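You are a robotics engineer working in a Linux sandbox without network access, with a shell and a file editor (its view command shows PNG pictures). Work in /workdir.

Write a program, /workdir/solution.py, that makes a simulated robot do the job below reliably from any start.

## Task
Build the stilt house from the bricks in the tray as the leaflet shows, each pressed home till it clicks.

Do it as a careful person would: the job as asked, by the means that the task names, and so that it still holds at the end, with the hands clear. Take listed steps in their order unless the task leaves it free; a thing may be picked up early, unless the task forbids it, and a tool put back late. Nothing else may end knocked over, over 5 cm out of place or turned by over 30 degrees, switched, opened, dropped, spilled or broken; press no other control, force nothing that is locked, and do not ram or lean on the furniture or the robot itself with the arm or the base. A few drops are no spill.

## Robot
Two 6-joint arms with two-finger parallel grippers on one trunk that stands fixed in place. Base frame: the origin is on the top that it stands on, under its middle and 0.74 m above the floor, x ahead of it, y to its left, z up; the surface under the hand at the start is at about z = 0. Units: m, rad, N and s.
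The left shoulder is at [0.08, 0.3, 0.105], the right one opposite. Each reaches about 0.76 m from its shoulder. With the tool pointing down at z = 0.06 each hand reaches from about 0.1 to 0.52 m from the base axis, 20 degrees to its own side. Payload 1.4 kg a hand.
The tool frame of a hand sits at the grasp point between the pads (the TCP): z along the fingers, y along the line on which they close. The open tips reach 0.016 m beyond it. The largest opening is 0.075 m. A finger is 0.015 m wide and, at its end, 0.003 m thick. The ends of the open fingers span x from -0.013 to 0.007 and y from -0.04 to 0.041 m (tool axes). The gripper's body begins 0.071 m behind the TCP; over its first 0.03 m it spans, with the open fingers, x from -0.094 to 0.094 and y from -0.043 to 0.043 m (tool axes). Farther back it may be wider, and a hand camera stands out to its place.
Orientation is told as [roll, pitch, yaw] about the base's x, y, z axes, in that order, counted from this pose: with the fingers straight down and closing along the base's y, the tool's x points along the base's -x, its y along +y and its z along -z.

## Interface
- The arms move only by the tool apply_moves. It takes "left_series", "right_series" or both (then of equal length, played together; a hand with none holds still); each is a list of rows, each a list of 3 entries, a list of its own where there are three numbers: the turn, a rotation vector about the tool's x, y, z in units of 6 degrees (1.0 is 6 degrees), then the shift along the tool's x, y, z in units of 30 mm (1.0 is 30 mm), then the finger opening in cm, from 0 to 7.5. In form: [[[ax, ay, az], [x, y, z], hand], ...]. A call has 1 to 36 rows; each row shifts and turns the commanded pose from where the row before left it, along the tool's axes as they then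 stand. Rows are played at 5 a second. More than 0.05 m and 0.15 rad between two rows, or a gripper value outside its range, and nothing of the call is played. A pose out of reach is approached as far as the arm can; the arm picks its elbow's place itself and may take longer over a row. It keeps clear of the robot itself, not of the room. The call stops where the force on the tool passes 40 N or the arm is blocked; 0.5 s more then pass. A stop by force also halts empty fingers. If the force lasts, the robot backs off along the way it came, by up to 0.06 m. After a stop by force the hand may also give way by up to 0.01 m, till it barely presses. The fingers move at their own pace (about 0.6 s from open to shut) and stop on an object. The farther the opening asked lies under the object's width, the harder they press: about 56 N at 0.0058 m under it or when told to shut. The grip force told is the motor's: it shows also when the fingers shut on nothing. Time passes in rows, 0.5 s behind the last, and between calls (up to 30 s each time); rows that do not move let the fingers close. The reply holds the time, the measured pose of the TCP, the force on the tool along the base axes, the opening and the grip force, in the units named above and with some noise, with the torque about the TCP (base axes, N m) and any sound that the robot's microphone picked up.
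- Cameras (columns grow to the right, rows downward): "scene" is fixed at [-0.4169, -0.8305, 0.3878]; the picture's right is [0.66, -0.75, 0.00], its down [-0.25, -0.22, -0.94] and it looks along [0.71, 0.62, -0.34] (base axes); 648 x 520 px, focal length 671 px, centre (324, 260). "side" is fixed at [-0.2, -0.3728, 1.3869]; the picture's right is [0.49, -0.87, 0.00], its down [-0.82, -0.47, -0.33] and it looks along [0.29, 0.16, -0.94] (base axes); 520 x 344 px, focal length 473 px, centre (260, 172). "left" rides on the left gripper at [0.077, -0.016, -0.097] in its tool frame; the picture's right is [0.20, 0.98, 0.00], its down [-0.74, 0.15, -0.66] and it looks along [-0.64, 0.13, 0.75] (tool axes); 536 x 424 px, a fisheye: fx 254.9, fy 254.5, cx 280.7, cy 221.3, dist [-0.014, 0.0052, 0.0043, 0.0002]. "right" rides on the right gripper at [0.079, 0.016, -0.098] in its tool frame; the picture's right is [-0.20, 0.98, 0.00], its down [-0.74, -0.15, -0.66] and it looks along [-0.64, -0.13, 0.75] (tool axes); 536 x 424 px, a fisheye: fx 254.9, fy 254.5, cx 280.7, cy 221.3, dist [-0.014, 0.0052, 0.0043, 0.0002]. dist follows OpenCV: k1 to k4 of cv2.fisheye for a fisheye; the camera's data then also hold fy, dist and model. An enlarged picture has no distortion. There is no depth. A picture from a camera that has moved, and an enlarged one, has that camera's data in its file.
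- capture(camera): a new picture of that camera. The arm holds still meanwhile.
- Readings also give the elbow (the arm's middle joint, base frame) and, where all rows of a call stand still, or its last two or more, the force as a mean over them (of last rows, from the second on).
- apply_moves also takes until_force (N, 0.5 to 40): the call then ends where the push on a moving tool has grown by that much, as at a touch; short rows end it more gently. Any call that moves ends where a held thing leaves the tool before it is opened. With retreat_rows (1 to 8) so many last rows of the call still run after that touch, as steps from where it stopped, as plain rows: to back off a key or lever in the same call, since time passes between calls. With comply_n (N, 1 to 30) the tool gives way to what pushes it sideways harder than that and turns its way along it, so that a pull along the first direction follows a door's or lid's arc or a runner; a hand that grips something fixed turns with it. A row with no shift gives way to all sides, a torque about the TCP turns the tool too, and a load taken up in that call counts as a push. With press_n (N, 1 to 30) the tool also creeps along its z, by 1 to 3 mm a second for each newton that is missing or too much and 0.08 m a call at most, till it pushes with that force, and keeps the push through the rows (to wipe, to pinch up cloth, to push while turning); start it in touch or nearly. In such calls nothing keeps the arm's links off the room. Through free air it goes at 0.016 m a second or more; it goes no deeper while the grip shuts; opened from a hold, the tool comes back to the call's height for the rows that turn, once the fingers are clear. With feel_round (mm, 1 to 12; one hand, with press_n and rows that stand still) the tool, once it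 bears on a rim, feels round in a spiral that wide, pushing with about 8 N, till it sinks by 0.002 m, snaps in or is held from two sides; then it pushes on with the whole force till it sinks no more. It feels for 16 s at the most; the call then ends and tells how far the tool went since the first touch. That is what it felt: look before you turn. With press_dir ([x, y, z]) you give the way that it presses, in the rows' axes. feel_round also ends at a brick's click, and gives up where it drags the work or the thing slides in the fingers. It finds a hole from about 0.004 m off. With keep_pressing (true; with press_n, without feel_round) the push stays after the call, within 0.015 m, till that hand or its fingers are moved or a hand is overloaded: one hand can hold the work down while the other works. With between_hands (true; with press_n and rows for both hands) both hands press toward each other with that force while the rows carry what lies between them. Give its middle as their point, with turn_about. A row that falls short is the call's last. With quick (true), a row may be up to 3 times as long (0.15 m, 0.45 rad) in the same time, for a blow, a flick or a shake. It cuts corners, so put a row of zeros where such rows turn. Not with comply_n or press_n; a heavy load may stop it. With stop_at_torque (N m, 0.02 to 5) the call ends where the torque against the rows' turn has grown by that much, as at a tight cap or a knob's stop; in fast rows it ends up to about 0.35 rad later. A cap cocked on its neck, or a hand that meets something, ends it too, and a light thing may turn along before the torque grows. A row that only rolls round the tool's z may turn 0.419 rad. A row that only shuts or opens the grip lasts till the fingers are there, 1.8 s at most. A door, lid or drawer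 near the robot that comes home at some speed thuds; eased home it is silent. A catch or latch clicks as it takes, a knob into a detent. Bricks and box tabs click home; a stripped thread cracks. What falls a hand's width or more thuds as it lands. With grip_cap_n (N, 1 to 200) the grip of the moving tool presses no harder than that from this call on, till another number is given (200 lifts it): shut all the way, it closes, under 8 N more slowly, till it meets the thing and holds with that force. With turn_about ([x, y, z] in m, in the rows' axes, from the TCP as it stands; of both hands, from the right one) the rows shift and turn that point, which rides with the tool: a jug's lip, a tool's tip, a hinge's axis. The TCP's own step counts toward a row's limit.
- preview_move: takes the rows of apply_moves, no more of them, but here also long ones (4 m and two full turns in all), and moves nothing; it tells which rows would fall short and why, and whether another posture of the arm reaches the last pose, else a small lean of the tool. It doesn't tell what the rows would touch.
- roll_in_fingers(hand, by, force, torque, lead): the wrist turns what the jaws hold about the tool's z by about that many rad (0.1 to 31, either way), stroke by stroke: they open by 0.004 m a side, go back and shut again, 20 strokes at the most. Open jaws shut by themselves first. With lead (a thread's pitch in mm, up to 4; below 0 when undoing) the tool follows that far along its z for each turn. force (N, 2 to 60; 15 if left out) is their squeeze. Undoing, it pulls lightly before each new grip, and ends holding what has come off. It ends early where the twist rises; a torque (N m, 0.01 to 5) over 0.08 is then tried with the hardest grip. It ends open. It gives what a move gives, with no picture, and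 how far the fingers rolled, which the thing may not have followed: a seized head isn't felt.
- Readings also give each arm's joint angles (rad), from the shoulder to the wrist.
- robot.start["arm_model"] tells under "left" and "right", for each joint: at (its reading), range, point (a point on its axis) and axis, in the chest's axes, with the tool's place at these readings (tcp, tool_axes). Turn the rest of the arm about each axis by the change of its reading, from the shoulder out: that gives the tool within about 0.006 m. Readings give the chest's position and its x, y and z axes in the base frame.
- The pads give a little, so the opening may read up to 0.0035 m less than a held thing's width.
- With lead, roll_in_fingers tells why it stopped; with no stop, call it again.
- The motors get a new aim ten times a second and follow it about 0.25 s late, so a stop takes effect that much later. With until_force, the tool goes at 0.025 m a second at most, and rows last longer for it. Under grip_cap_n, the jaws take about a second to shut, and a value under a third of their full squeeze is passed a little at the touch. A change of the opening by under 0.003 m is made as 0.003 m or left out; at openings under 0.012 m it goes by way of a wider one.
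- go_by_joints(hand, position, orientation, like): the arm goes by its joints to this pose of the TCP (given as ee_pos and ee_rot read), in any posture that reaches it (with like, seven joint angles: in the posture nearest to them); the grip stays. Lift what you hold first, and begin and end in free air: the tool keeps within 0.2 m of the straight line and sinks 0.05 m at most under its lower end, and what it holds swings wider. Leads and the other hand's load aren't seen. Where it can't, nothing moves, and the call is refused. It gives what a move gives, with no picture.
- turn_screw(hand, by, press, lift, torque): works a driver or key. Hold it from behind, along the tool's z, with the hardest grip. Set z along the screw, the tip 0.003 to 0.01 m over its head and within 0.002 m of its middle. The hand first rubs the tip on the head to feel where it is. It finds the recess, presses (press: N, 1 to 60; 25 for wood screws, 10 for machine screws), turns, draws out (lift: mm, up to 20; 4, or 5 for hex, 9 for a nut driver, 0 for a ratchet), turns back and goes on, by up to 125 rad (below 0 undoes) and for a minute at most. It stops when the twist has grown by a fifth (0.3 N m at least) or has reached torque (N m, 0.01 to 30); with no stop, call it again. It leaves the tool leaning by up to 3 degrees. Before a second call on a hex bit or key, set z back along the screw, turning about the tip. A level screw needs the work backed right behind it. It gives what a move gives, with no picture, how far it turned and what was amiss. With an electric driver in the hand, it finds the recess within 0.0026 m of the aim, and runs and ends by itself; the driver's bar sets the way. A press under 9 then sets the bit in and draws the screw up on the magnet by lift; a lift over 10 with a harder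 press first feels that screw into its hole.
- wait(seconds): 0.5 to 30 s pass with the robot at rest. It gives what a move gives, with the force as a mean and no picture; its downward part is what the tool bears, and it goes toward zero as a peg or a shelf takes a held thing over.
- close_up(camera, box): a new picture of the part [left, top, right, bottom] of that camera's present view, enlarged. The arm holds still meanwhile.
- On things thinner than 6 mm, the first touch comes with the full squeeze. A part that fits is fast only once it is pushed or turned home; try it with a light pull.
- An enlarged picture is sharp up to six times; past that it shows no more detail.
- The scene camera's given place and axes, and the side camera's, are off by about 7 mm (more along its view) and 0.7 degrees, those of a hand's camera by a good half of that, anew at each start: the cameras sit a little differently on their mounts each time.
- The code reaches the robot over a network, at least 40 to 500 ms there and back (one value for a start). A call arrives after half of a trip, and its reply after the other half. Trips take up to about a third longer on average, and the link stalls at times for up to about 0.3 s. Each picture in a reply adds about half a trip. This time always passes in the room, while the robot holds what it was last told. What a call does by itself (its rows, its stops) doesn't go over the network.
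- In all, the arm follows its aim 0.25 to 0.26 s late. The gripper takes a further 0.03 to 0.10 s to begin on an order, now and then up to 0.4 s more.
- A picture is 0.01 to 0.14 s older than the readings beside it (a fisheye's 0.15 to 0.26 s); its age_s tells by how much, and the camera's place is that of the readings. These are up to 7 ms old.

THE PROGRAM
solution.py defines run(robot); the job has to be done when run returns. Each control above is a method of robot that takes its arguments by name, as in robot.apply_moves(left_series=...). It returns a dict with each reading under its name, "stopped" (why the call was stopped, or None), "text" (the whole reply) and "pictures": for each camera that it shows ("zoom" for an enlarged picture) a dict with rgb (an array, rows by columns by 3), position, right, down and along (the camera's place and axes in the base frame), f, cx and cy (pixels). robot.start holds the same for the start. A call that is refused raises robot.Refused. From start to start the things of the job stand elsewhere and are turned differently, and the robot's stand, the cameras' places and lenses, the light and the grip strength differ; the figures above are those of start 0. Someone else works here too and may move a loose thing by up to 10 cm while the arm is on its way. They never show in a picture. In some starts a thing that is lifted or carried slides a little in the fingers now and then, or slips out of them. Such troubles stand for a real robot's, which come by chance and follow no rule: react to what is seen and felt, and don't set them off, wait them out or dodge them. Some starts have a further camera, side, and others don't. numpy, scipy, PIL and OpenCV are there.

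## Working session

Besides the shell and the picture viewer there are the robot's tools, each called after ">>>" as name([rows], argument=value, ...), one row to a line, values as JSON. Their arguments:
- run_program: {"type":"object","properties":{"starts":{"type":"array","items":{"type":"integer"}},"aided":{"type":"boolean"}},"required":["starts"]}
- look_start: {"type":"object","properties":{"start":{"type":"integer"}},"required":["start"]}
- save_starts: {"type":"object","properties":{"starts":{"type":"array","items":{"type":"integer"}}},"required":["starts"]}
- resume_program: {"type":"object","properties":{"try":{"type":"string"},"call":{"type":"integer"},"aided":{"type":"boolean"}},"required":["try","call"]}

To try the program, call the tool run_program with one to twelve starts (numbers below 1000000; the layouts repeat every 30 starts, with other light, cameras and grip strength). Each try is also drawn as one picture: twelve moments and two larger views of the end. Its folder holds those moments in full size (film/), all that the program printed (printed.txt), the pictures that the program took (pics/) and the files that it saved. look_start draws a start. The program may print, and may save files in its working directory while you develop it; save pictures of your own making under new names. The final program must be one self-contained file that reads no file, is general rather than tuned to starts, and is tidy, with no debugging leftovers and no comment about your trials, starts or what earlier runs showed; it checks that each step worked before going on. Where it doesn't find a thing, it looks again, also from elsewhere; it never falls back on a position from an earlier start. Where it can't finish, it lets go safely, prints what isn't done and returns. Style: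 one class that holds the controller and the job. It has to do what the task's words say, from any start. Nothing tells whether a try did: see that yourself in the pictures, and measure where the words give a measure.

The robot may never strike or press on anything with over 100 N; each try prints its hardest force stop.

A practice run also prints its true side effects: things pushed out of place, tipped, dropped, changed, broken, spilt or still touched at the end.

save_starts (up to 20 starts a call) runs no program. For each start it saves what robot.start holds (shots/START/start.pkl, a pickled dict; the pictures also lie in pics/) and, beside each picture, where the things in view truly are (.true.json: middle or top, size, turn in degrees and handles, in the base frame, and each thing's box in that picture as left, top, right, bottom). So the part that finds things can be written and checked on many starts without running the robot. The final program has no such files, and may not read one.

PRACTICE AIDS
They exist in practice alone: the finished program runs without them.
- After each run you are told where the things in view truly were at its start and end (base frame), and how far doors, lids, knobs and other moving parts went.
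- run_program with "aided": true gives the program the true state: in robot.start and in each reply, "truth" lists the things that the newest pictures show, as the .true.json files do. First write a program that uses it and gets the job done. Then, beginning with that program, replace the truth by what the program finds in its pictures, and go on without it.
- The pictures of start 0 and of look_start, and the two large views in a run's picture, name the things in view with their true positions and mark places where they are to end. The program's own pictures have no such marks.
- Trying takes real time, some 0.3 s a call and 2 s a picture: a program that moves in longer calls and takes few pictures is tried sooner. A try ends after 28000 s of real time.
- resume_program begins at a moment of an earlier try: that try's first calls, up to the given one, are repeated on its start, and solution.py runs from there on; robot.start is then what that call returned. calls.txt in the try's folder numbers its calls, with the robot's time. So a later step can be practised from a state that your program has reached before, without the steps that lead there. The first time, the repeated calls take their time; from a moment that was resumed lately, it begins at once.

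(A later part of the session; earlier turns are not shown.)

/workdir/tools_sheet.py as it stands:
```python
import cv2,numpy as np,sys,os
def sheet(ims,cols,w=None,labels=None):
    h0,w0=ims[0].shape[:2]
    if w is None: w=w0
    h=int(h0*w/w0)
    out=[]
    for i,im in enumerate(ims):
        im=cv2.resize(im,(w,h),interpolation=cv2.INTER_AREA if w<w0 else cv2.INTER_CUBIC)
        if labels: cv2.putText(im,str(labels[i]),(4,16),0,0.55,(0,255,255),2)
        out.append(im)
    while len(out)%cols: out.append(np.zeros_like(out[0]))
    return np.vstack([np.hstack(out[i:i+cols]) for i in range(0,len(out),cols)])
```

View /workdir/v/a.png

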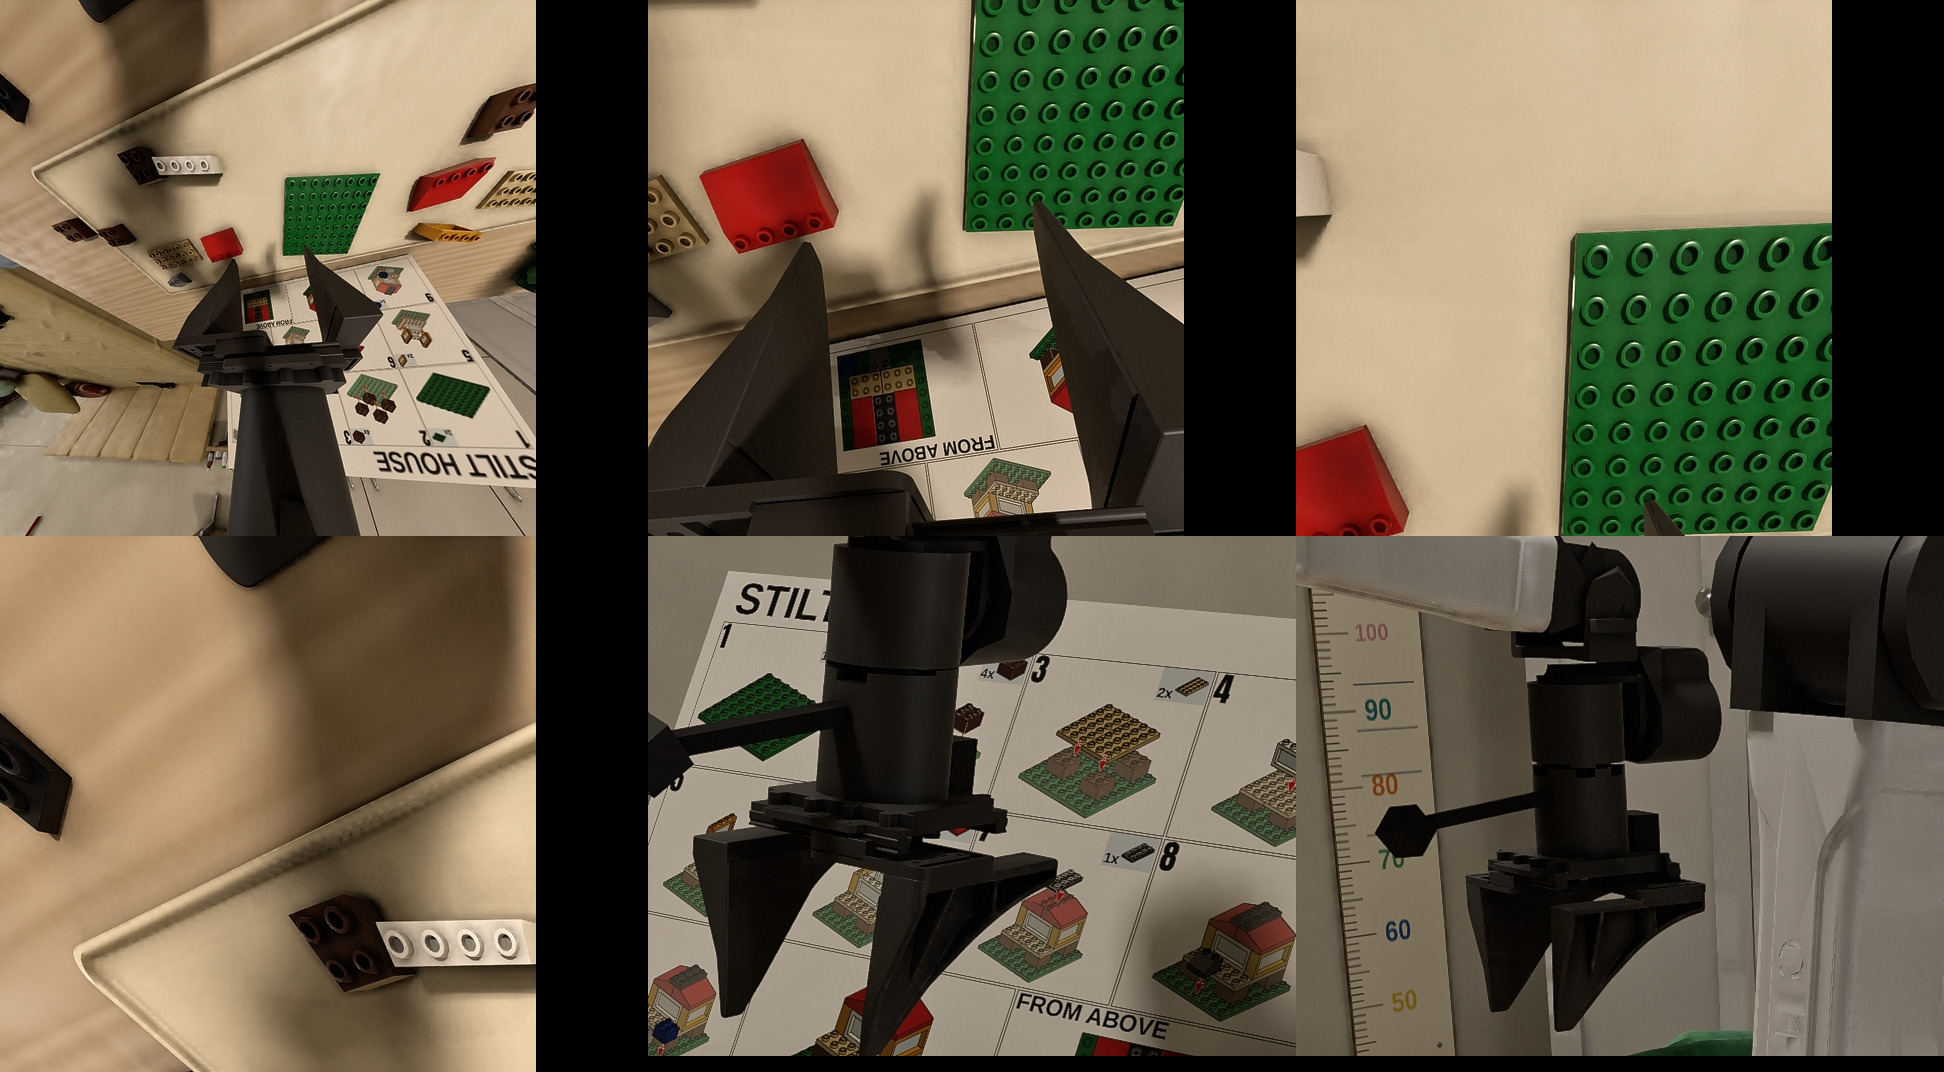

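```bash
cd /workdir; cat > lib0.py <<'E'
import numpy as np, cv2, pickle
from scipy.spatial.transform import Rotation as Rot
DOWN=np.diag([-1.,1,-1])
def rv(v): return Rot.from_rotvec(v).as_matrix()
def vr(R): return Rot.from_matrix(R).as_rotvec()
def pose(R=np.eye(3),p=(0,0,0)):
    T=np.eye(4); T[:3,:3]=R; T[:3,3]=p; return T
def inv(T): return pose(T[:3,:3].T,-T[:3,:3].T@T[:3,3])
def rz(a): return rv([0,0,a])
def tool(p,yaw=0,pitch=0,roll=0): return pose(Rot.from_euler('xyz',[roll,pitch,yaw]).as_matrix()@DOWN,p)
def campose(pic): return pose(np.array([pic['right'],pic['down'],pic['along']]).T,pic['position'])
class Bot:
    def __init__(s,robot):
        s.robot=robot; s.r=dict(robot.start); s.grip={'left':7.5,'right':7.5}; s.log=[]; s.shots=[]
        s.cmd={h:s.read(h) for h in s.grip}
    def read(s,h):
        a=s.r[h+'_ee_rot']; return tool(s.r[h+'_ee_pos'],a[2],a[1],a[0])
    def rows(s,h,goals,step=0.035,turn=0.12,n=None):
        rows=[]; T=s.cmd[h]
        for G in goals:
            d=G[:3,3]-T[:3,3]; w=vr(T[:3,:3].T@G[:3,:3])
            k=n or max(1,int(np.ceil(max(np.linalg.norm(d)/step,np.linalg.norm(w)/turn))))
            A=T
            for i in range(1,k+1):
                B=pose(T[:3,:3]@rv(w*i/k),T[:3,3]+d*i/k)
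                D=inv(A)@B; A=B
                rows.append([list(map(float,vr(D[:3,:3])/np.radians(6))),list(map(float,D[:3,3]/0.03)),float(s.grip[h])])
            T=G
        s.cmd[h]=T
        return rows
    def play(s,h,rows,**k):
        for i in range(0,len(rows),36):
            r=s.robot.apply_moves(**{h+'_series':rows[i:i+36]},**k)
            s.r.update(r); s.last=r
            s.log.append((h,s.cmd[h].copy(),{a:b for a,b in r.items() if a not in('pictures','text')}))
            if r['stopped']: print('STOP',r['stopped']); break
        return r
    def go(s,h,*G,hold=0,step=0.035,turn=0.12,n=None,**k):
        return s.play(h,s.rows(h,G,step,turn,n)+[[[0,0,0],[0,0,0],float(s.grip[h])]]*hold,**k)
    def zoom(s,cam,box,tag=None):
        r=s.robot.close_up(camera=cam,box=[float(b) for b in box]); p=r['pictures']['zoom']
        s.shots.append(dict(pic=p,cam=cam,tag=tag,box=box,r={a:b for a,b in s.r.items() if a not in('pictures','text')},truth=r.get('truth')))
        return p
    def snap(s,cam,tag=None):
        r=s.robot.capture(camera=cam); p=r['pictures'][cam]
        s.shots.append(dict(pic=p,cam=cam,tag=tag,r={a:b for a,b in s.r.items() if a not in('pictures','text')},truth=r.get('truth')))
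        return p
    def save(s): pickle.dump(dict(log=s.log,shots=s.shots,start={a:b for a,b in s.robot.start.items()}),open('data.pkl','wb'))
def fish(cam,P):
    X=(inv(campose(cam))@np.c_[np.atleast_2d(P),np.ones(len(np.atleast_2d(P)))].T)[:3].T
    r=np.hypot(X[:,0],X[:,1]); th=np.arctan2(r,X[:,2])
    if 'dist' in cam:
        k=cam['dist']; td=th*(1+k[0]*th**2+k[1]*th**4+k[2]*th**6+k[3]*th**8)
    else: td=np.tan(th)
    return np.c_[cam['cx']+cam['f']*td*X[:,0]/r,cam['cy']+cam.get('fy',cam['f'])*td*X[:,1]/r]
E
cat > solution.py <<'E'
import sys; sys.path.insert(0,'/workdir')
from lib0 import *
def run(robot):
    b=Bot(robot); sc=robot.start['pictures']['scene']; h='right'
    truth=robot.start['truth']
    mount=inv(b.read(h))@campose(robot.start['pictures'][h]); fe=dict(robot.start['pictures'][h])
    def box_of(P,rad):
        C=b.read(h)@mount
        c=dict(fe,position=C[:3,3],right=C[:3,0],down=C[:3,1],along=C[:3,2])
        u=fish(c,P)[0]; d=np.linalg.norm(np.array(P)-C[:3,3]); w=255*rad/d
        return np.clip([u[0]-w,u[1]-w,u[0]+w,u[1]+w],0,[536,424,536,424])
    # gripper views
    for yaw,g in [(0.2,7.5),(-0.9,7.5),(-0.9,0),(-1.9,3),(0.65,7.5),(0.65,0)]:
        b.grip[h]=g
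        P=np.array([0.2,-0.55,0.2])
        b.go(h,tool(P,yaw),hold=3)
        u=fish(sc,P+[0,0,0.07])[0]; d=np.linalg.norm(P-sc['position']); w=sc['f']*0.13/d
        b.zoom('scene',[u[0]-w*1.25,u[1]-w,u[0]+w*1.25,u[1]+w],('grip',yaw,g))
        b.zoom(h,[160,100,400,340],('fing',g))
    b.grip[h]=7.5
    for t in truth:
        c=np.array(t['centre'])
        if c[1]>-0.3: continue
        for yaw in (-0.7,-1.5):
            head=np.arctan2(c[1]+0.3,c[0]-0.06)
            yw=np.clip(yaw,head-1.9,head+1.9)
            P=c+rz(yw)@[0.03,0,0]; P[2]=0.075
            b.go(h,tool(P+[0,0,0.02],yw),tool(P,yw),hold=1)
            b.zoom(h,box_of(c,0.06),('brick',t['name']))
    g=np.array([t['centre'] for t in truth if 'green' in t['name']][0])
    rng=np.random.default_rng(1)
    b.go(h,tool([0.3,-0.3,0.15],0))
    for i in range(24):
        yaw=rng.uniform(-1.2,1.8); P=g+rz(yaw)@[rng.uniform(0.03,0.08),rng.uniform(-.04,.04),0]; P[2]=rng.uniform(0.06,0.17)
        P[0]=min(P[0],0.33)
        b.go(h,tool(P,yaw,rng.uniform(-.25,.25),rng.uniform(-.15,.15)),hold=2)
        b.zoom(h,box_of(g,0.085),('plate',))
    b.save()
E
```

```text
(no output)
```

>>> run_program(starts=[0,9], aided=true)

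```text
start 0: the program crashed; ended at 2 s after 2 calls; force stops 0; side effects: none; picture: runs/006_start0/film.png
truly, at the start (base frame, m): green base plate middle [0.324, -0.205, 0.009], turned 77.0 degrees; brown two-by-two brick middle [0.226, -0.62, 0.012], turned 90.0 degrees; brown two-by-two brick middle [0.189, -0.429, 0.016], turned -92.0 degrees; brown two-by-two brick middle [0.252, -0.016, 0.016], turned 84.0 degrees; brown two-by-two brick middle [0.252, -0.554, 0.016], turned -5.0 degrees; beige three-by-six building plate middle [0.317, -0.492, 0.009], turned 92.0 degrees; beige three-by-six building plate middle [0.353, 0.087, 0.009], turned 78.0 degrees; white one-by-four window frame middle [0.203, 0.049, 0.025], turned 159.0 degrees; white one-by-four window frame middle [0.205, -0.365, 0.025], turned -104.0 degrees; yellow one-by-four window frame middle [0.259, 0.198, 0.021], turned -50.0 degrees; yellow one-by-four window frame middle [0.387, -0.014, 0.025], turned 72.0 degrees; red three-by-four sloped brick middle [0.318, -0.387, 0.016], turned -177.0 degrees; red three-by-four sloped brick middle [0.318, -0.038, 0.016], turned 3.0 degrees; black two-by-four building plate middle [0.081, -0.537, 0.005], turned -162.0 degrees; grey two-by-two sloped brick middle [0.377, -0.525, 0.016], turned 14.0 degrees; blue two-by-two brick middle [0.233, 0.12, 0.016], turned 104.0 degrees
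truly, at the end (base frame, m): green base plate middle [0.324, -0.205, 0.009], turned 77.0 degrees; brown two-by-two brick middle [0.226, -0.62, 0.012], turned 90.0 degrees; brown two-by-two brick middle [0.189, -0.429, 0.016], turned -92.0 degrees; brown two-by-two brick middle [0.252, -0.016, 0.016], turned 84.0 degrees; brown two-by-two brick middle [0.252, -0.554, 0.016], turned -5.0 degrees; beige three-by-six building plate middle [0.317, -0.492, 0.009], turned 92.0 degrees; beige three-by-six building plate middle [0.353, 0.087, 0.009], turned 78.0 degrees; white one-by-four window frame middle [0.203, 0.049, 0.025], turned 159.0 degrees; white one-by-four window frame middle [0.205, -0.365, 0.025], turned -104.0 degrees; yellow one-by-four window frame middle [0.259, 0.198, 0.021], turned -50.0 degrees; yellow one-by-four window frame middle [0.387, -0.014, 0.025], turned 72.0 degrees; red three-by-four sloped brick middle [0.318, -0.387, 0.016], turned -177.0 degrees; red three-by-four sloped brick middle [0.318, -0.038, 0.016], turned 3.0 degrees; black two-by-four building plate middle [0.081, -0.537, 0.005], turned -162.0 degrees; grey two-by-two sloped brick middle [0.377, -0.525, 0.016], turned 14.0 degrees; blue two-by-two brick middle [0.233, 0.12, 0.016], turned 104.0 degrees
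Traceback (most recent call last):
  File "solution.py", line 18, in run
    b.zoom('scene',[u[0]-w*1.25,u[1]-w,u[0]+w*1.25,u[1]+w],('grip',yaw,g))
    ~~~~~~^^^^^^^^^^^^^^^^^^^^^^^^^^^^^^^^^^^^^^^^^^^^^^^^^^^^^^^^^^^^^^^^
  File "/workdir/lib0.py", line 41, in zoom
    r=s.robot.close_up(camera=cam,box=[float(b) for b in box]); p=r['pictures']['zoom']
Refused: 681.4133052790305 is not a number from 0 to 648

start 9: the program ran to its end; ended at 141 s after 99 calls; force stops 0; side effects: none; picture: runs/006_start9/film.png
truly, at the start (base frame, m): green base plate middle [0.328, -0.254, 0.009], turned 113.0 degrees; brown two-by-two brick middle [0.253, -0.508, 0.016], turned 99.0 degrees; brown two-by-two brick middle [0.186, -0.494, 0.016], turned -93.0 degrees; brown two-by-two brick middle [0.39, 0.042, 0.016], turned 81.0 degrees; brown two-by-two brick middle [0.388, -0.509, 0.016], turned 165.0 degrees; beige three-by-six building plate middle [0.313, -0.559, 0.009], turned 91.0 degrees; beige three-by-six building plate middle [0.329, 0.003, 0.009], turned -91.0 degrees; white one-by-four window frame middle [0.19, -0.069, 0.025], turned -89.0 degrees; white one-by-four window frame middle [0.365, -0.617, 0.025], turned -83.0 degrees; yellow one-by-four window frame middle [0.247, -0.014, 0.025], turned -116.0 degrees; yellow one-by-four window frame middle [0.19, 0.023, 0.025], turned 86.0 degrees; red three-by-four sloped brick middle [0.317, -0.455, 0.016], turned -179.0 degrees; red three-by-four sloped brick middle [0.251, -0.103, 0.016], turned -63.0 degrees; black two-by-four building plate middle [0.114, -0.633, 0.005], turned 80.0 degrees; grey two-by-two sloped brick middle [0.187, -0.433, 0.016], turned 90.0 degrees; blue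 two-by-two brick middle [0.394, -0.085, 0.016], turned -76.0 degrees
truly, at the end (base frame, m): green base plate middle [0.325, -0.255, 0.009], turned 113.0 degrees; brown two-by-two brick middle [0.25, -0.509, 0.016], turned 98.0 degrees; brown two-by-two brick middle [0.183, -0.495, 0.016], turned -93.0 degrees; brown two-by-two brick middle [0.388, 0.04, 0.016], turned 81.0 degrees; brown two-by-two brick middle [0.385, -0.511, 0.016], turned 165.0 degrees; beige three-by-six building plate middle [0.309, -0.561, 0.009], turned 90.0 degrees; beige three-by-six building plate middle [0.328, 0.002, 0.009], turned -91.0 degrees; white one-by-four window frame middle [0.188, -0.07, 0.025], turned -89.0 degrees; white one-by-four window frame middle [0.361, -0.618, 0.025], turned -83.0 degrees; yellow one-by-four window frame middle [0.246, -0.015, 0.025], turned -116.0 degrees; yellow one-by-four window frame middle [0.189, 0.022, 0.025], turned 86.0 degrees; red three-by-four sloped brick middle [0.313, -0.456, 0.016], turned -179.0 degrees; red three-by-four sloped brick middle [0.249, -0.104, 0.016], turned -64.0 degrees; black two-by-four building plate middle [0.114, -0.633, 0.005], turned 80.0 degrees; grey two-by-two sloped brick middle [0.184, -0.434, 0.016], turned 90.0 degrees; blue two-by-two brick middle [0.392, -0.086, 0.016], turned -76.0 degrees
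```

```bash
cd /workdir; ls runs; for r in runs/00[67]*; do cat $r/printed.txt; stat -c '%y %n' $r/solution.py $r/data.pkl; done
```

```text
002_start1
004_start1
005_start0
006_start0
006_start9
Traceback (most recent call last):
  File "solution.py", line 18, in run
    b.zoom('scene',[u[0]-w*1.25,u[1]-w,u[0]+w*1.25,u[1]+w],('grip',yaw,g))
    ~~~~~~^^^^^^^^^^^^^^^^^^^^^^^^^^^^^^^^^^^^^^^^^^^^^^^^^^^^^^^^^^^^^^^^
  File "/workdir/lib0.py", line 41, in zoom
    r=s.robot.close_up(camera=cam,box=[float(b) for b in box]); p=r['pictures']['zoom']
Refused: 681.4133052790305 is not a number from 0 to 648
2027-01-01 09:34:20.329960323 +0000 runs/006_start0/solution.py
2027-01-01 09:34:20.416900738 +0000 runs/006_start9/solution.py
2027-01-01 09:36:38.906795819 +0000 runs/006_start9/data.pklstat: cannot statx 'runs/006_start0/data.pkl': No such file or directory
```

```bash
cd /workdir; python3 -c "
from tools_sheet import *
import pickle
d=pickle.load(open('runs/006_start9/data.pkl','rb'))
S=d['shots']
ims=[s['pic']['rgb'][...,::-1].copy() for s in S[:12]]
ims=[cv2.copyMakeBorder(i,0,536-i.shape[0],0,648-i.shape[1],0) for i in ims]
ims=[(255*(i/255.)**0.6).astype('uint8') for i in ims]
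cv2.imwrite('v/a.png',sheet(ims[0::2]+[ims[1],ims[5],ims[7]],3))
ims=[s['pic']['rgb'][...,::-1].copy() for s in S if s['tag'][0]=='brick']
print([i.shape for i in ims])
cv2.imwrite('v/b.png',sheet(ims,6,320))
for l in d['log']:
    if l[2].get('stopped') or np.linalg.norm(l[2]['right_ft_force'])>7: print(l[2]['clock'],l[2]['right_ee_pos'],l[2]['right_ee_rot'],l[2]['right_ft_force'])
"
```

```text
[(536, 536, 3), (536, 536, 3), (536, 536, 3), (536, 536, 3), (536, 536, 3), (536, 536, 3), (536, 536, 3), (536, 536, 3), (536, 536, 3), (536, 536, 3), (536, 536, 3), (536, 536, 3), (536, 536, 3), (536, 536, 3), (536, 536, 3), (536, 536, 3)]
45.2 [0.4242, -0.5747, 0.0699] [0.017, -0.07, -1.009] [-7.2, 4.5, -3.0]
47.8 [0.3915, -0.5645, 0.0592] [-0.026, 0.008, -1.763] [5.9, -4.9, 0.0]
67.8 [0.4197, -0.2198, 0.1431] [0.014, -0.019, -0.359] [-6.8, -2.0, -3.0]
68.7 [0.4274, -0.2137, 0.1436] [0.019, -0.04, -0.3] [-7.1, -1.5, -3.4]
71.3 [0.4576, -0.1755, 0.058] [0.025, 0.065, 0.536] [-7.2, -3.7, 0.1]
82.3 [0.4466, -0.1603, 0.0818] [0.173, -0.185, 0.943] [-6.6, -1.7, -2.0]
93.8 [0.4449, -0.1825, 0.1062] [0.108, 0.026, -0.157] [-6.9, -0.9, -2.6]
107.9 [0.4544, -0.1739, 0.0588] [0.145, 0.026, 0.66] [-9.5, -2.9, -1.6]
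109.0 [0.4567, -0.1695, 0.0606] [0.131, 0.019, 0.649] [-8.6, -3.4, -2.2]
```

View /workdir/v/a.png

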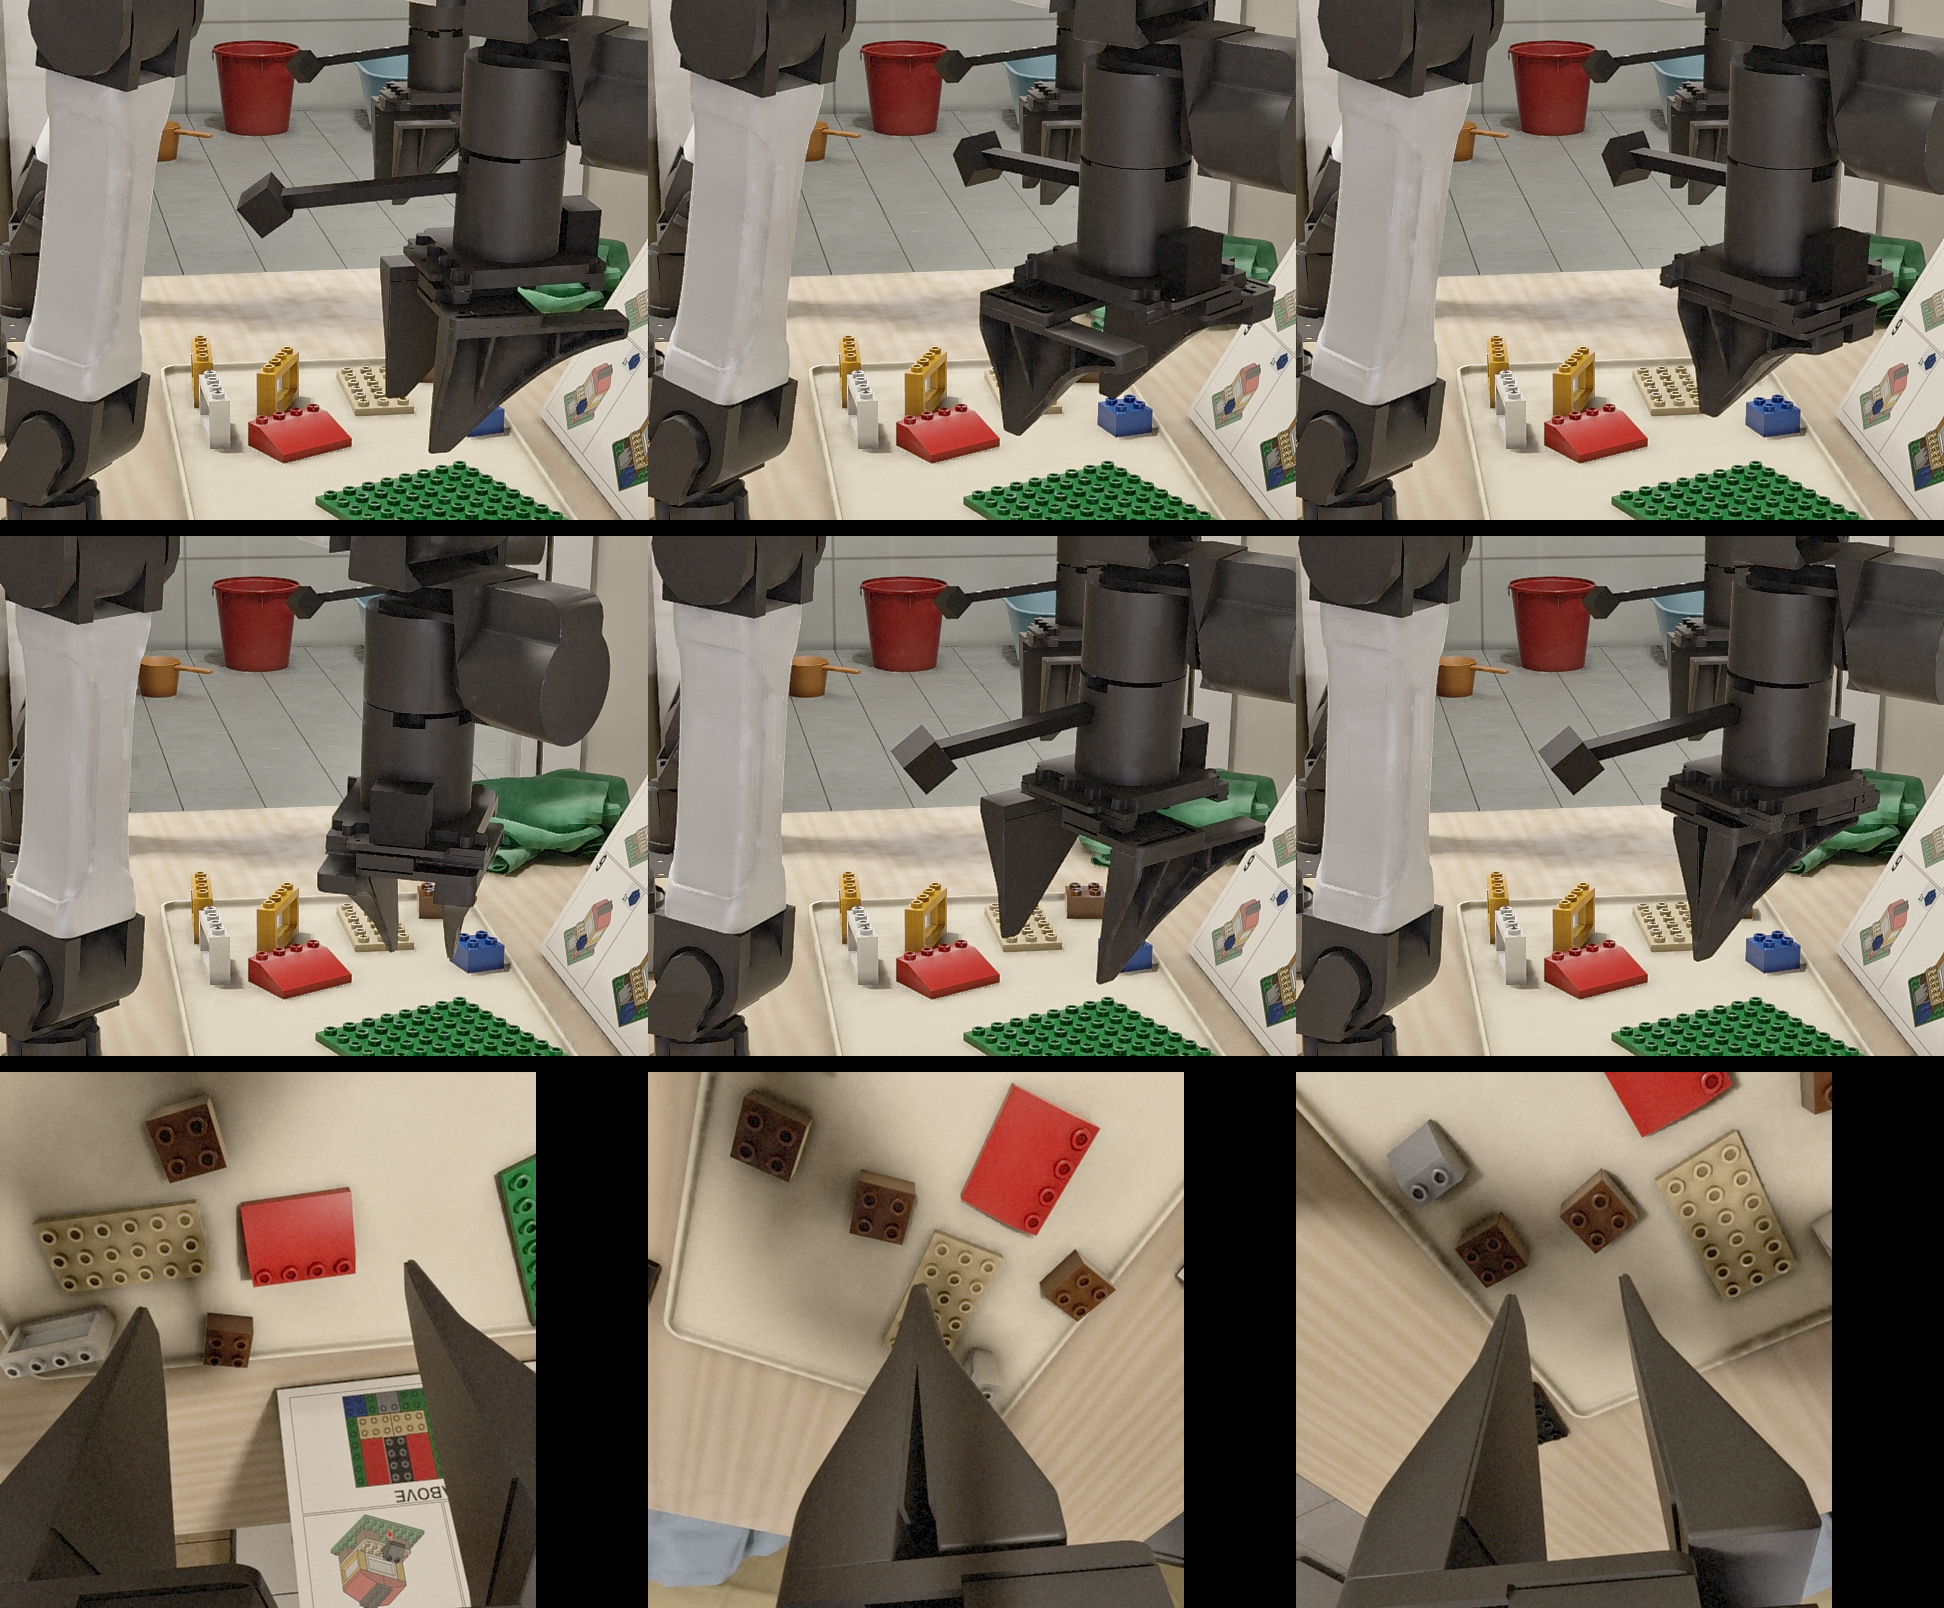

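View /workdir/v/b.png

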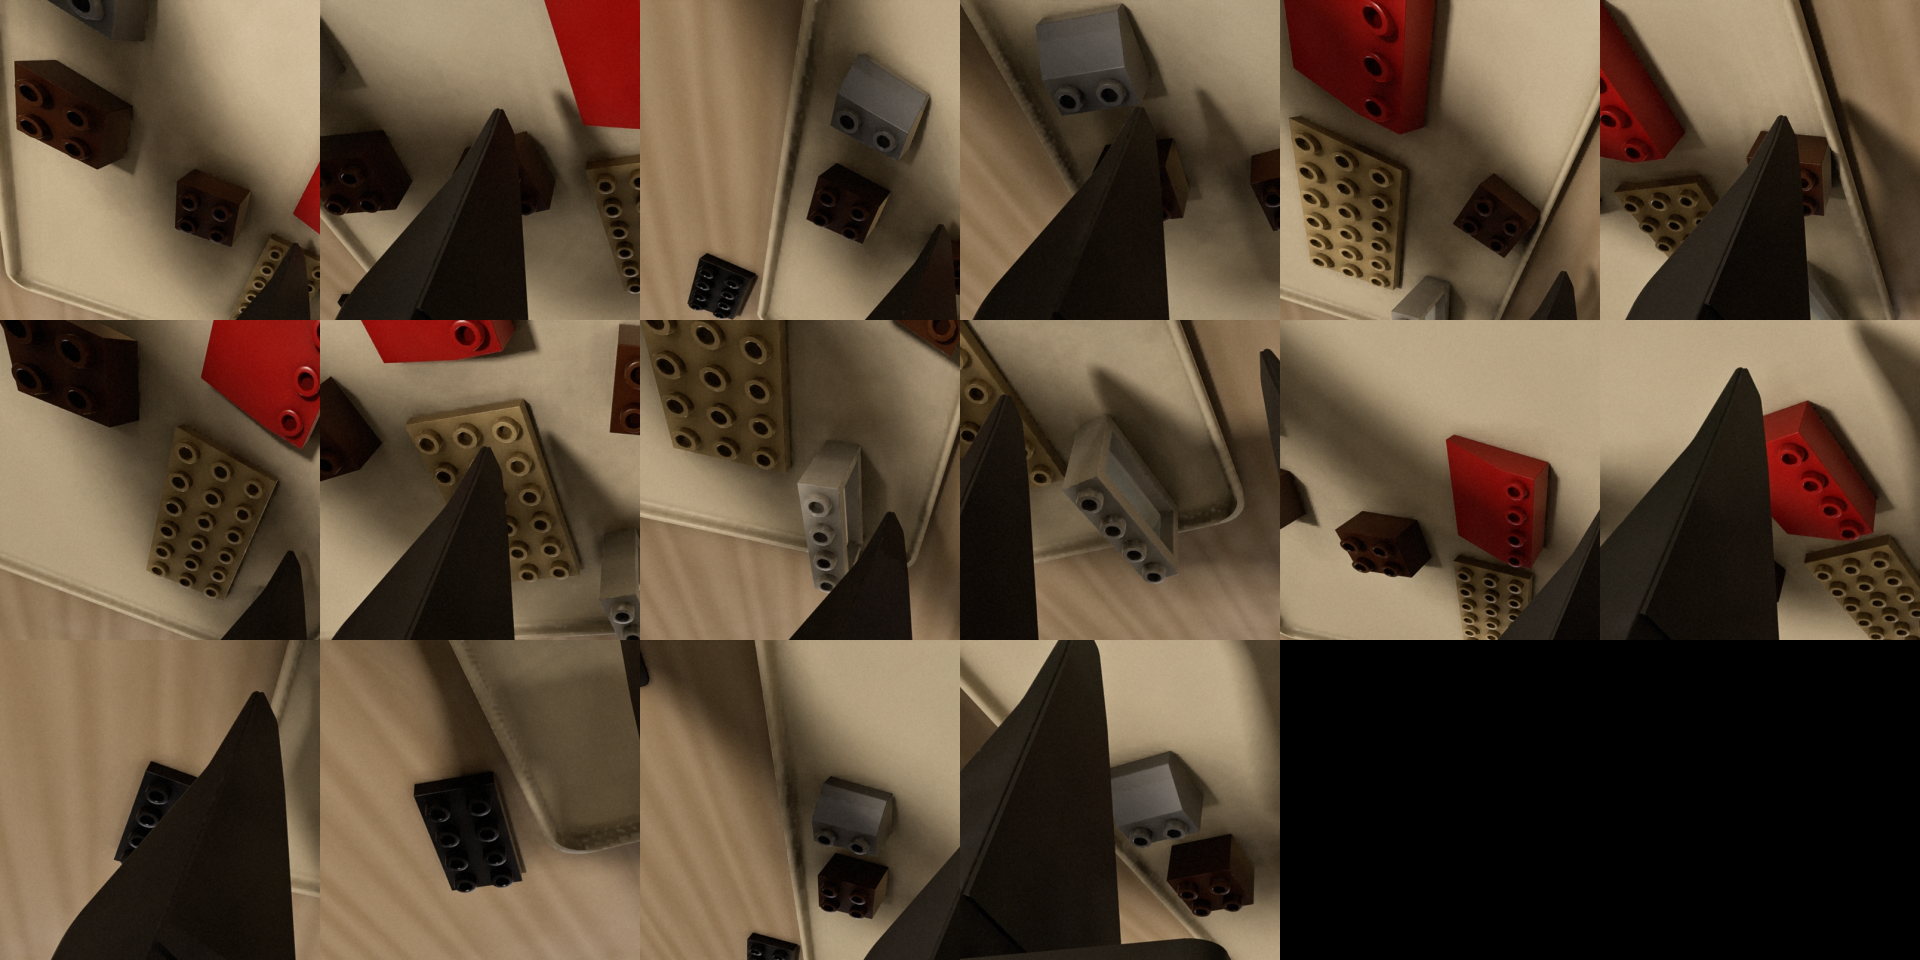

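```bash
cd /workdir; python3 -c "
from lib0 import *
d=pickle.load(open('runs/006_start9/data.pkl','rb'))
np.set_printoptions(precision=3,suppress=True,linewidth=200)
for h,c,r in d['log'][:30]:
    a=r['right_ee_rot']; T=tool(r['right_ee_pos'],a[2],a[1],a[0])
    print(r['clock'],c[:3,3],(T[:3,3]-c[:3,3])*1000,vr(T[:3,:3]@c[:3,:3].T),r['right_joint angles'],[ (k,v) for k,v in r.items() if 'short' in k or 'note' in k])
print(set(k for h,c,r in d['log'] for k in r))
"; head -20 runs/006_start9/calls.txt
```

```text
2.2 [ 0.2  -0.55  0.2 ] [ 56.6  68.4 -26.8] [ 0.004  0.006 -0.074] [-0.632, 0.12, 0.0, 1.506, 1.522, 1.571, -0.757] []
5.9 [ 0.2  -0.55  0.2 ] [ 53.   70.6 -23.9] [-0.003 -0.005 -0.03 ] [-0.775, 0.145, 0.0, 1.466, 1.525, 1.571, 0.155] []
8.6 [ 0.2  -0.55  0.2 ] [ 52.4  70.1 -24. ] [-0.003 -0.005 -0.039] [-0.778, 0.145, 0.0, 1.464, 1.525, 1.571, 0.161] []
12.1 [ 0.2  -0.55  0.2 ] [ 55.8  67.2 -24.4] [ 0.004  0.004 -0.039] [-0.892, 0.079, 0.0, 1.541, 1.527, 1.571, 1.047] []
18.2 [ 0.2  -0.55  0.2 ] [ 53.3  66.2 -23.9] [ 0.003  0.007 -0.077] [-0.607, 0.056, 0.0, 1.566, 1.529, 1.571, -1.18] []
20.5 [ 0.2  -0.55  0.2 ] [ 53.   66.8 -24.3] [ 0.004  0.008 -0.072] [-0.606, 0.052, 0.0, 1.571, 1.527, 1.571, -1.183] []
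24.4 [ 0.276 -0.527  0.075] [ 53.255  61.627 -16.7  ] [-0.002 -0.007 -0.049] [-0.576, 0.353, 0.0, 1.674, 1.107, 1.569, 0.171] []
27.1 [ 0.255 -0.538  0.075] [ 53.578  66.725 -22.5  ] [ 0.007  0.005 -0.034] [-0.712, 0.264, 0.0, 1.817, 1.068, 1.569, 0.822] []
29.7 [ 0.209 -0.513  0.075] [ 54.355  66.327 -21.4  ] [ 0.005  0.006 -0.073] [-0.648, 0.134, 0.0, 1.972, 1.045, 1.569, 0.126] []
32.4 [ 0.188 -0.524  0.075] [ 55.578  69.825 -19.2  ] [ 0.002  0.001 -0.036] [-0.819, 0.04, 0.0, 2.065, 1.04, 1.571, 0.716] []
35.1 [ 0.411 -0.528  0.075] [52.255 50.227 -6.5  ] [-0.013 -0.027 -0.084] [-0.449, 0.894, 0.0, 0.761, 1.457, 1.573, 0.335] []
37.8 [ 0.39  -0.539  0.075] [ 51.978  59.825 -29.   ] [ 0.011  0.029 -0.037] [-0.525, 0.745, 0.0, 1.119, 1.307, 1.574, 1.012] []
40.4 [ 0.336 -0.578  0.075] [ 50.655  63.027 -26.9  ] [ 0.009  0.023 -0.064] [-0.599, 0.693, 0.0, 1.201, 1.271, 1.576, 0.166] []
43.1 [ 0.315 -0.589  0.075] [ 49.978  63.325 -24.9  ] [ 0.011  0.022 -0.036] [-0.719, 0.578, 0.0, 1.377, 1.21, 1.576, 0.817] []
45.2 [ 0.388 -0.636  0.075] [36.255 61.627 -5.1  ] [-0.042 -0.059 -0.308] [-0.675, 0.944, 0.0, 0.654, 1.471, 1.576, 0.333] []
47.8 [ 0.367 -0.647  0.075] [ 24.378  82.425 -15.8  ] [ 0.01   0.026 -0.263] [-0.759, 0.752, 0.0, 1.052, 1.363, 1.578, 1.004] []
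50.5 [ 0.34  -0.474  0.075] [ 74.355  80.427 -10.6  ] [ 0.     0.015 -0.297] [-0.332, 0.529, 0.0, 1.396, 1.232, 1.573, 0.665] []
53.2 [ 0.319 -0.485  0.075] [72.078 89.625 -9.1  ] [ 0.001  0.012 -0.263] [-0.405, 0.333, 0.0, 1.669, 1.152, 1.574, 1.36] []
56.0 [ 0.137 -0.652  0.075] [ 33.055 143.527  -5.6  ] [-0.003  0.008 -0.296] [-1.066, 0.058, 0.0, 1.99, 1.096, 1.58, -0.07] []
58.7 [ 0.116 -0.663  0.075] [ 30.878 149.425  -4.8  ] [-0.002  0.009 -0.265] [-1.269, 0.012, 0.0, 2.033, 1.098, 1.58, 0.496] []
61.4 [ 0.21  -0.452  0.075] [ 87.055 114.727  -1.9  ] [-0.004 -0.014 -0.277] [-0.276, 0.009, 0.0, 2.023, 1.096, 1.573, 0.702] []
64.2 [ 0.189 -0.463  0.075] [ 83.978 123.725  -4.2  ] [-0.003 -0.005 -0.268] [-0.38, -0.18, 0.0, 2.204, 1.11, 1.573, 1.388] []
67.8 [ 0.3  -0.3   0.15] [119.7  80.2  -6.9] [ 0.01  -0.021 -0.359] [0.159, 0.531, 0.0, 1.077, 1.511, 1.567, 0.518] []
68.7 [ 0.33  -0.255  0.164] [ 97.4    41.659 -20.751] [ 0.042  0.056 -0.632] [0.178, 0.557, 0.0, 1.03, 1.511, 1.573, 0.478] []
71.3 [ 0.33  -0.204  0.063] [127.6    28.988  -5.032] [ 0.058 -0.028 -0.748] [0.321, 0.887, 0.0, 0.833, 1.491, 1.562, -0.215] []
75.2 [ 0.33  -0.284  0.11 ] [ 63.9    51.422 -18.385] [ 0.031  0.064 -0.7  ] [0.145, 0.326, 0.0, 1.564, 1.227, 1.688, 1.054] []
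77.3 [ 0.33  -0.261  0.091] [ 78.     43.228 -18.945] [ 0.007  0.051 -0.7  ] [0.087, 0.272, 0.0, 1.737, 1.031, 1.522, 1.381] []
82.3 [ 0.317 -0.189  0.09 ] [129.423  28.268  -8.658] [ 0.023  0.027 -0.736] [0.311, 0.665, 0.0, 1.098, 1.332, 1.323, -0.644] []
86.0 [ 0.33  -0.233  0.145] [100.8    36.301 -24.335] [ 0.029  0.062 -0.701] [0.138, 0.641, 0.0, 1.025, 1.506, 1.381, 0.494] []
89.7 [ 0.33  -0.305  0.067] [ 48.2    58.931 -17.458] [ 0.034  0.061 -0.696] [-0.017, 0.127, 0.0, 2.019, 0.923, 1.471, 1.772] []
{'right_ee_rot', 'left_ft_force', 'right_ft_force', 'right_ee_pos', 'clock', 'left_width', 'chest axes', "right joints allow a turn about the tool's z of", 'right_joint angles', 'right_torque', 'right hand out of reach, approached as far as the arm can', 'right_width', 'left_joint angles', 'truth', 'right_mean force', 'left_ee_rot', 'left_ee_pos', 'right_grasp_force', 'left_torque', 'left_elbow', 'left_mean force', 'right_elbow', 'left_grasp_force', 'chest position', 'stopped'}
1 2.2 s apply_moves
2 2.4 s close_up
3 2.6 s close_up
4 5.9 s apply_moves
5 6.1 s close_up
6 6.5 s close_up
7 8.6 s apply_moves
8 8.8 s close_up
9 9.0 s close_up
10 12.1 s apply_moves
11 12.3 s close_up
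12 12.5 s close_up
13 18.2 s apply_moves
14 18.4 s close_up
15 18.6 s close_up
16 20.5 s apply_moves
17 20.6 s close_up
18 20.9 s close_up
19 24.4 s apply_moves
20 24.5 s close_up
```

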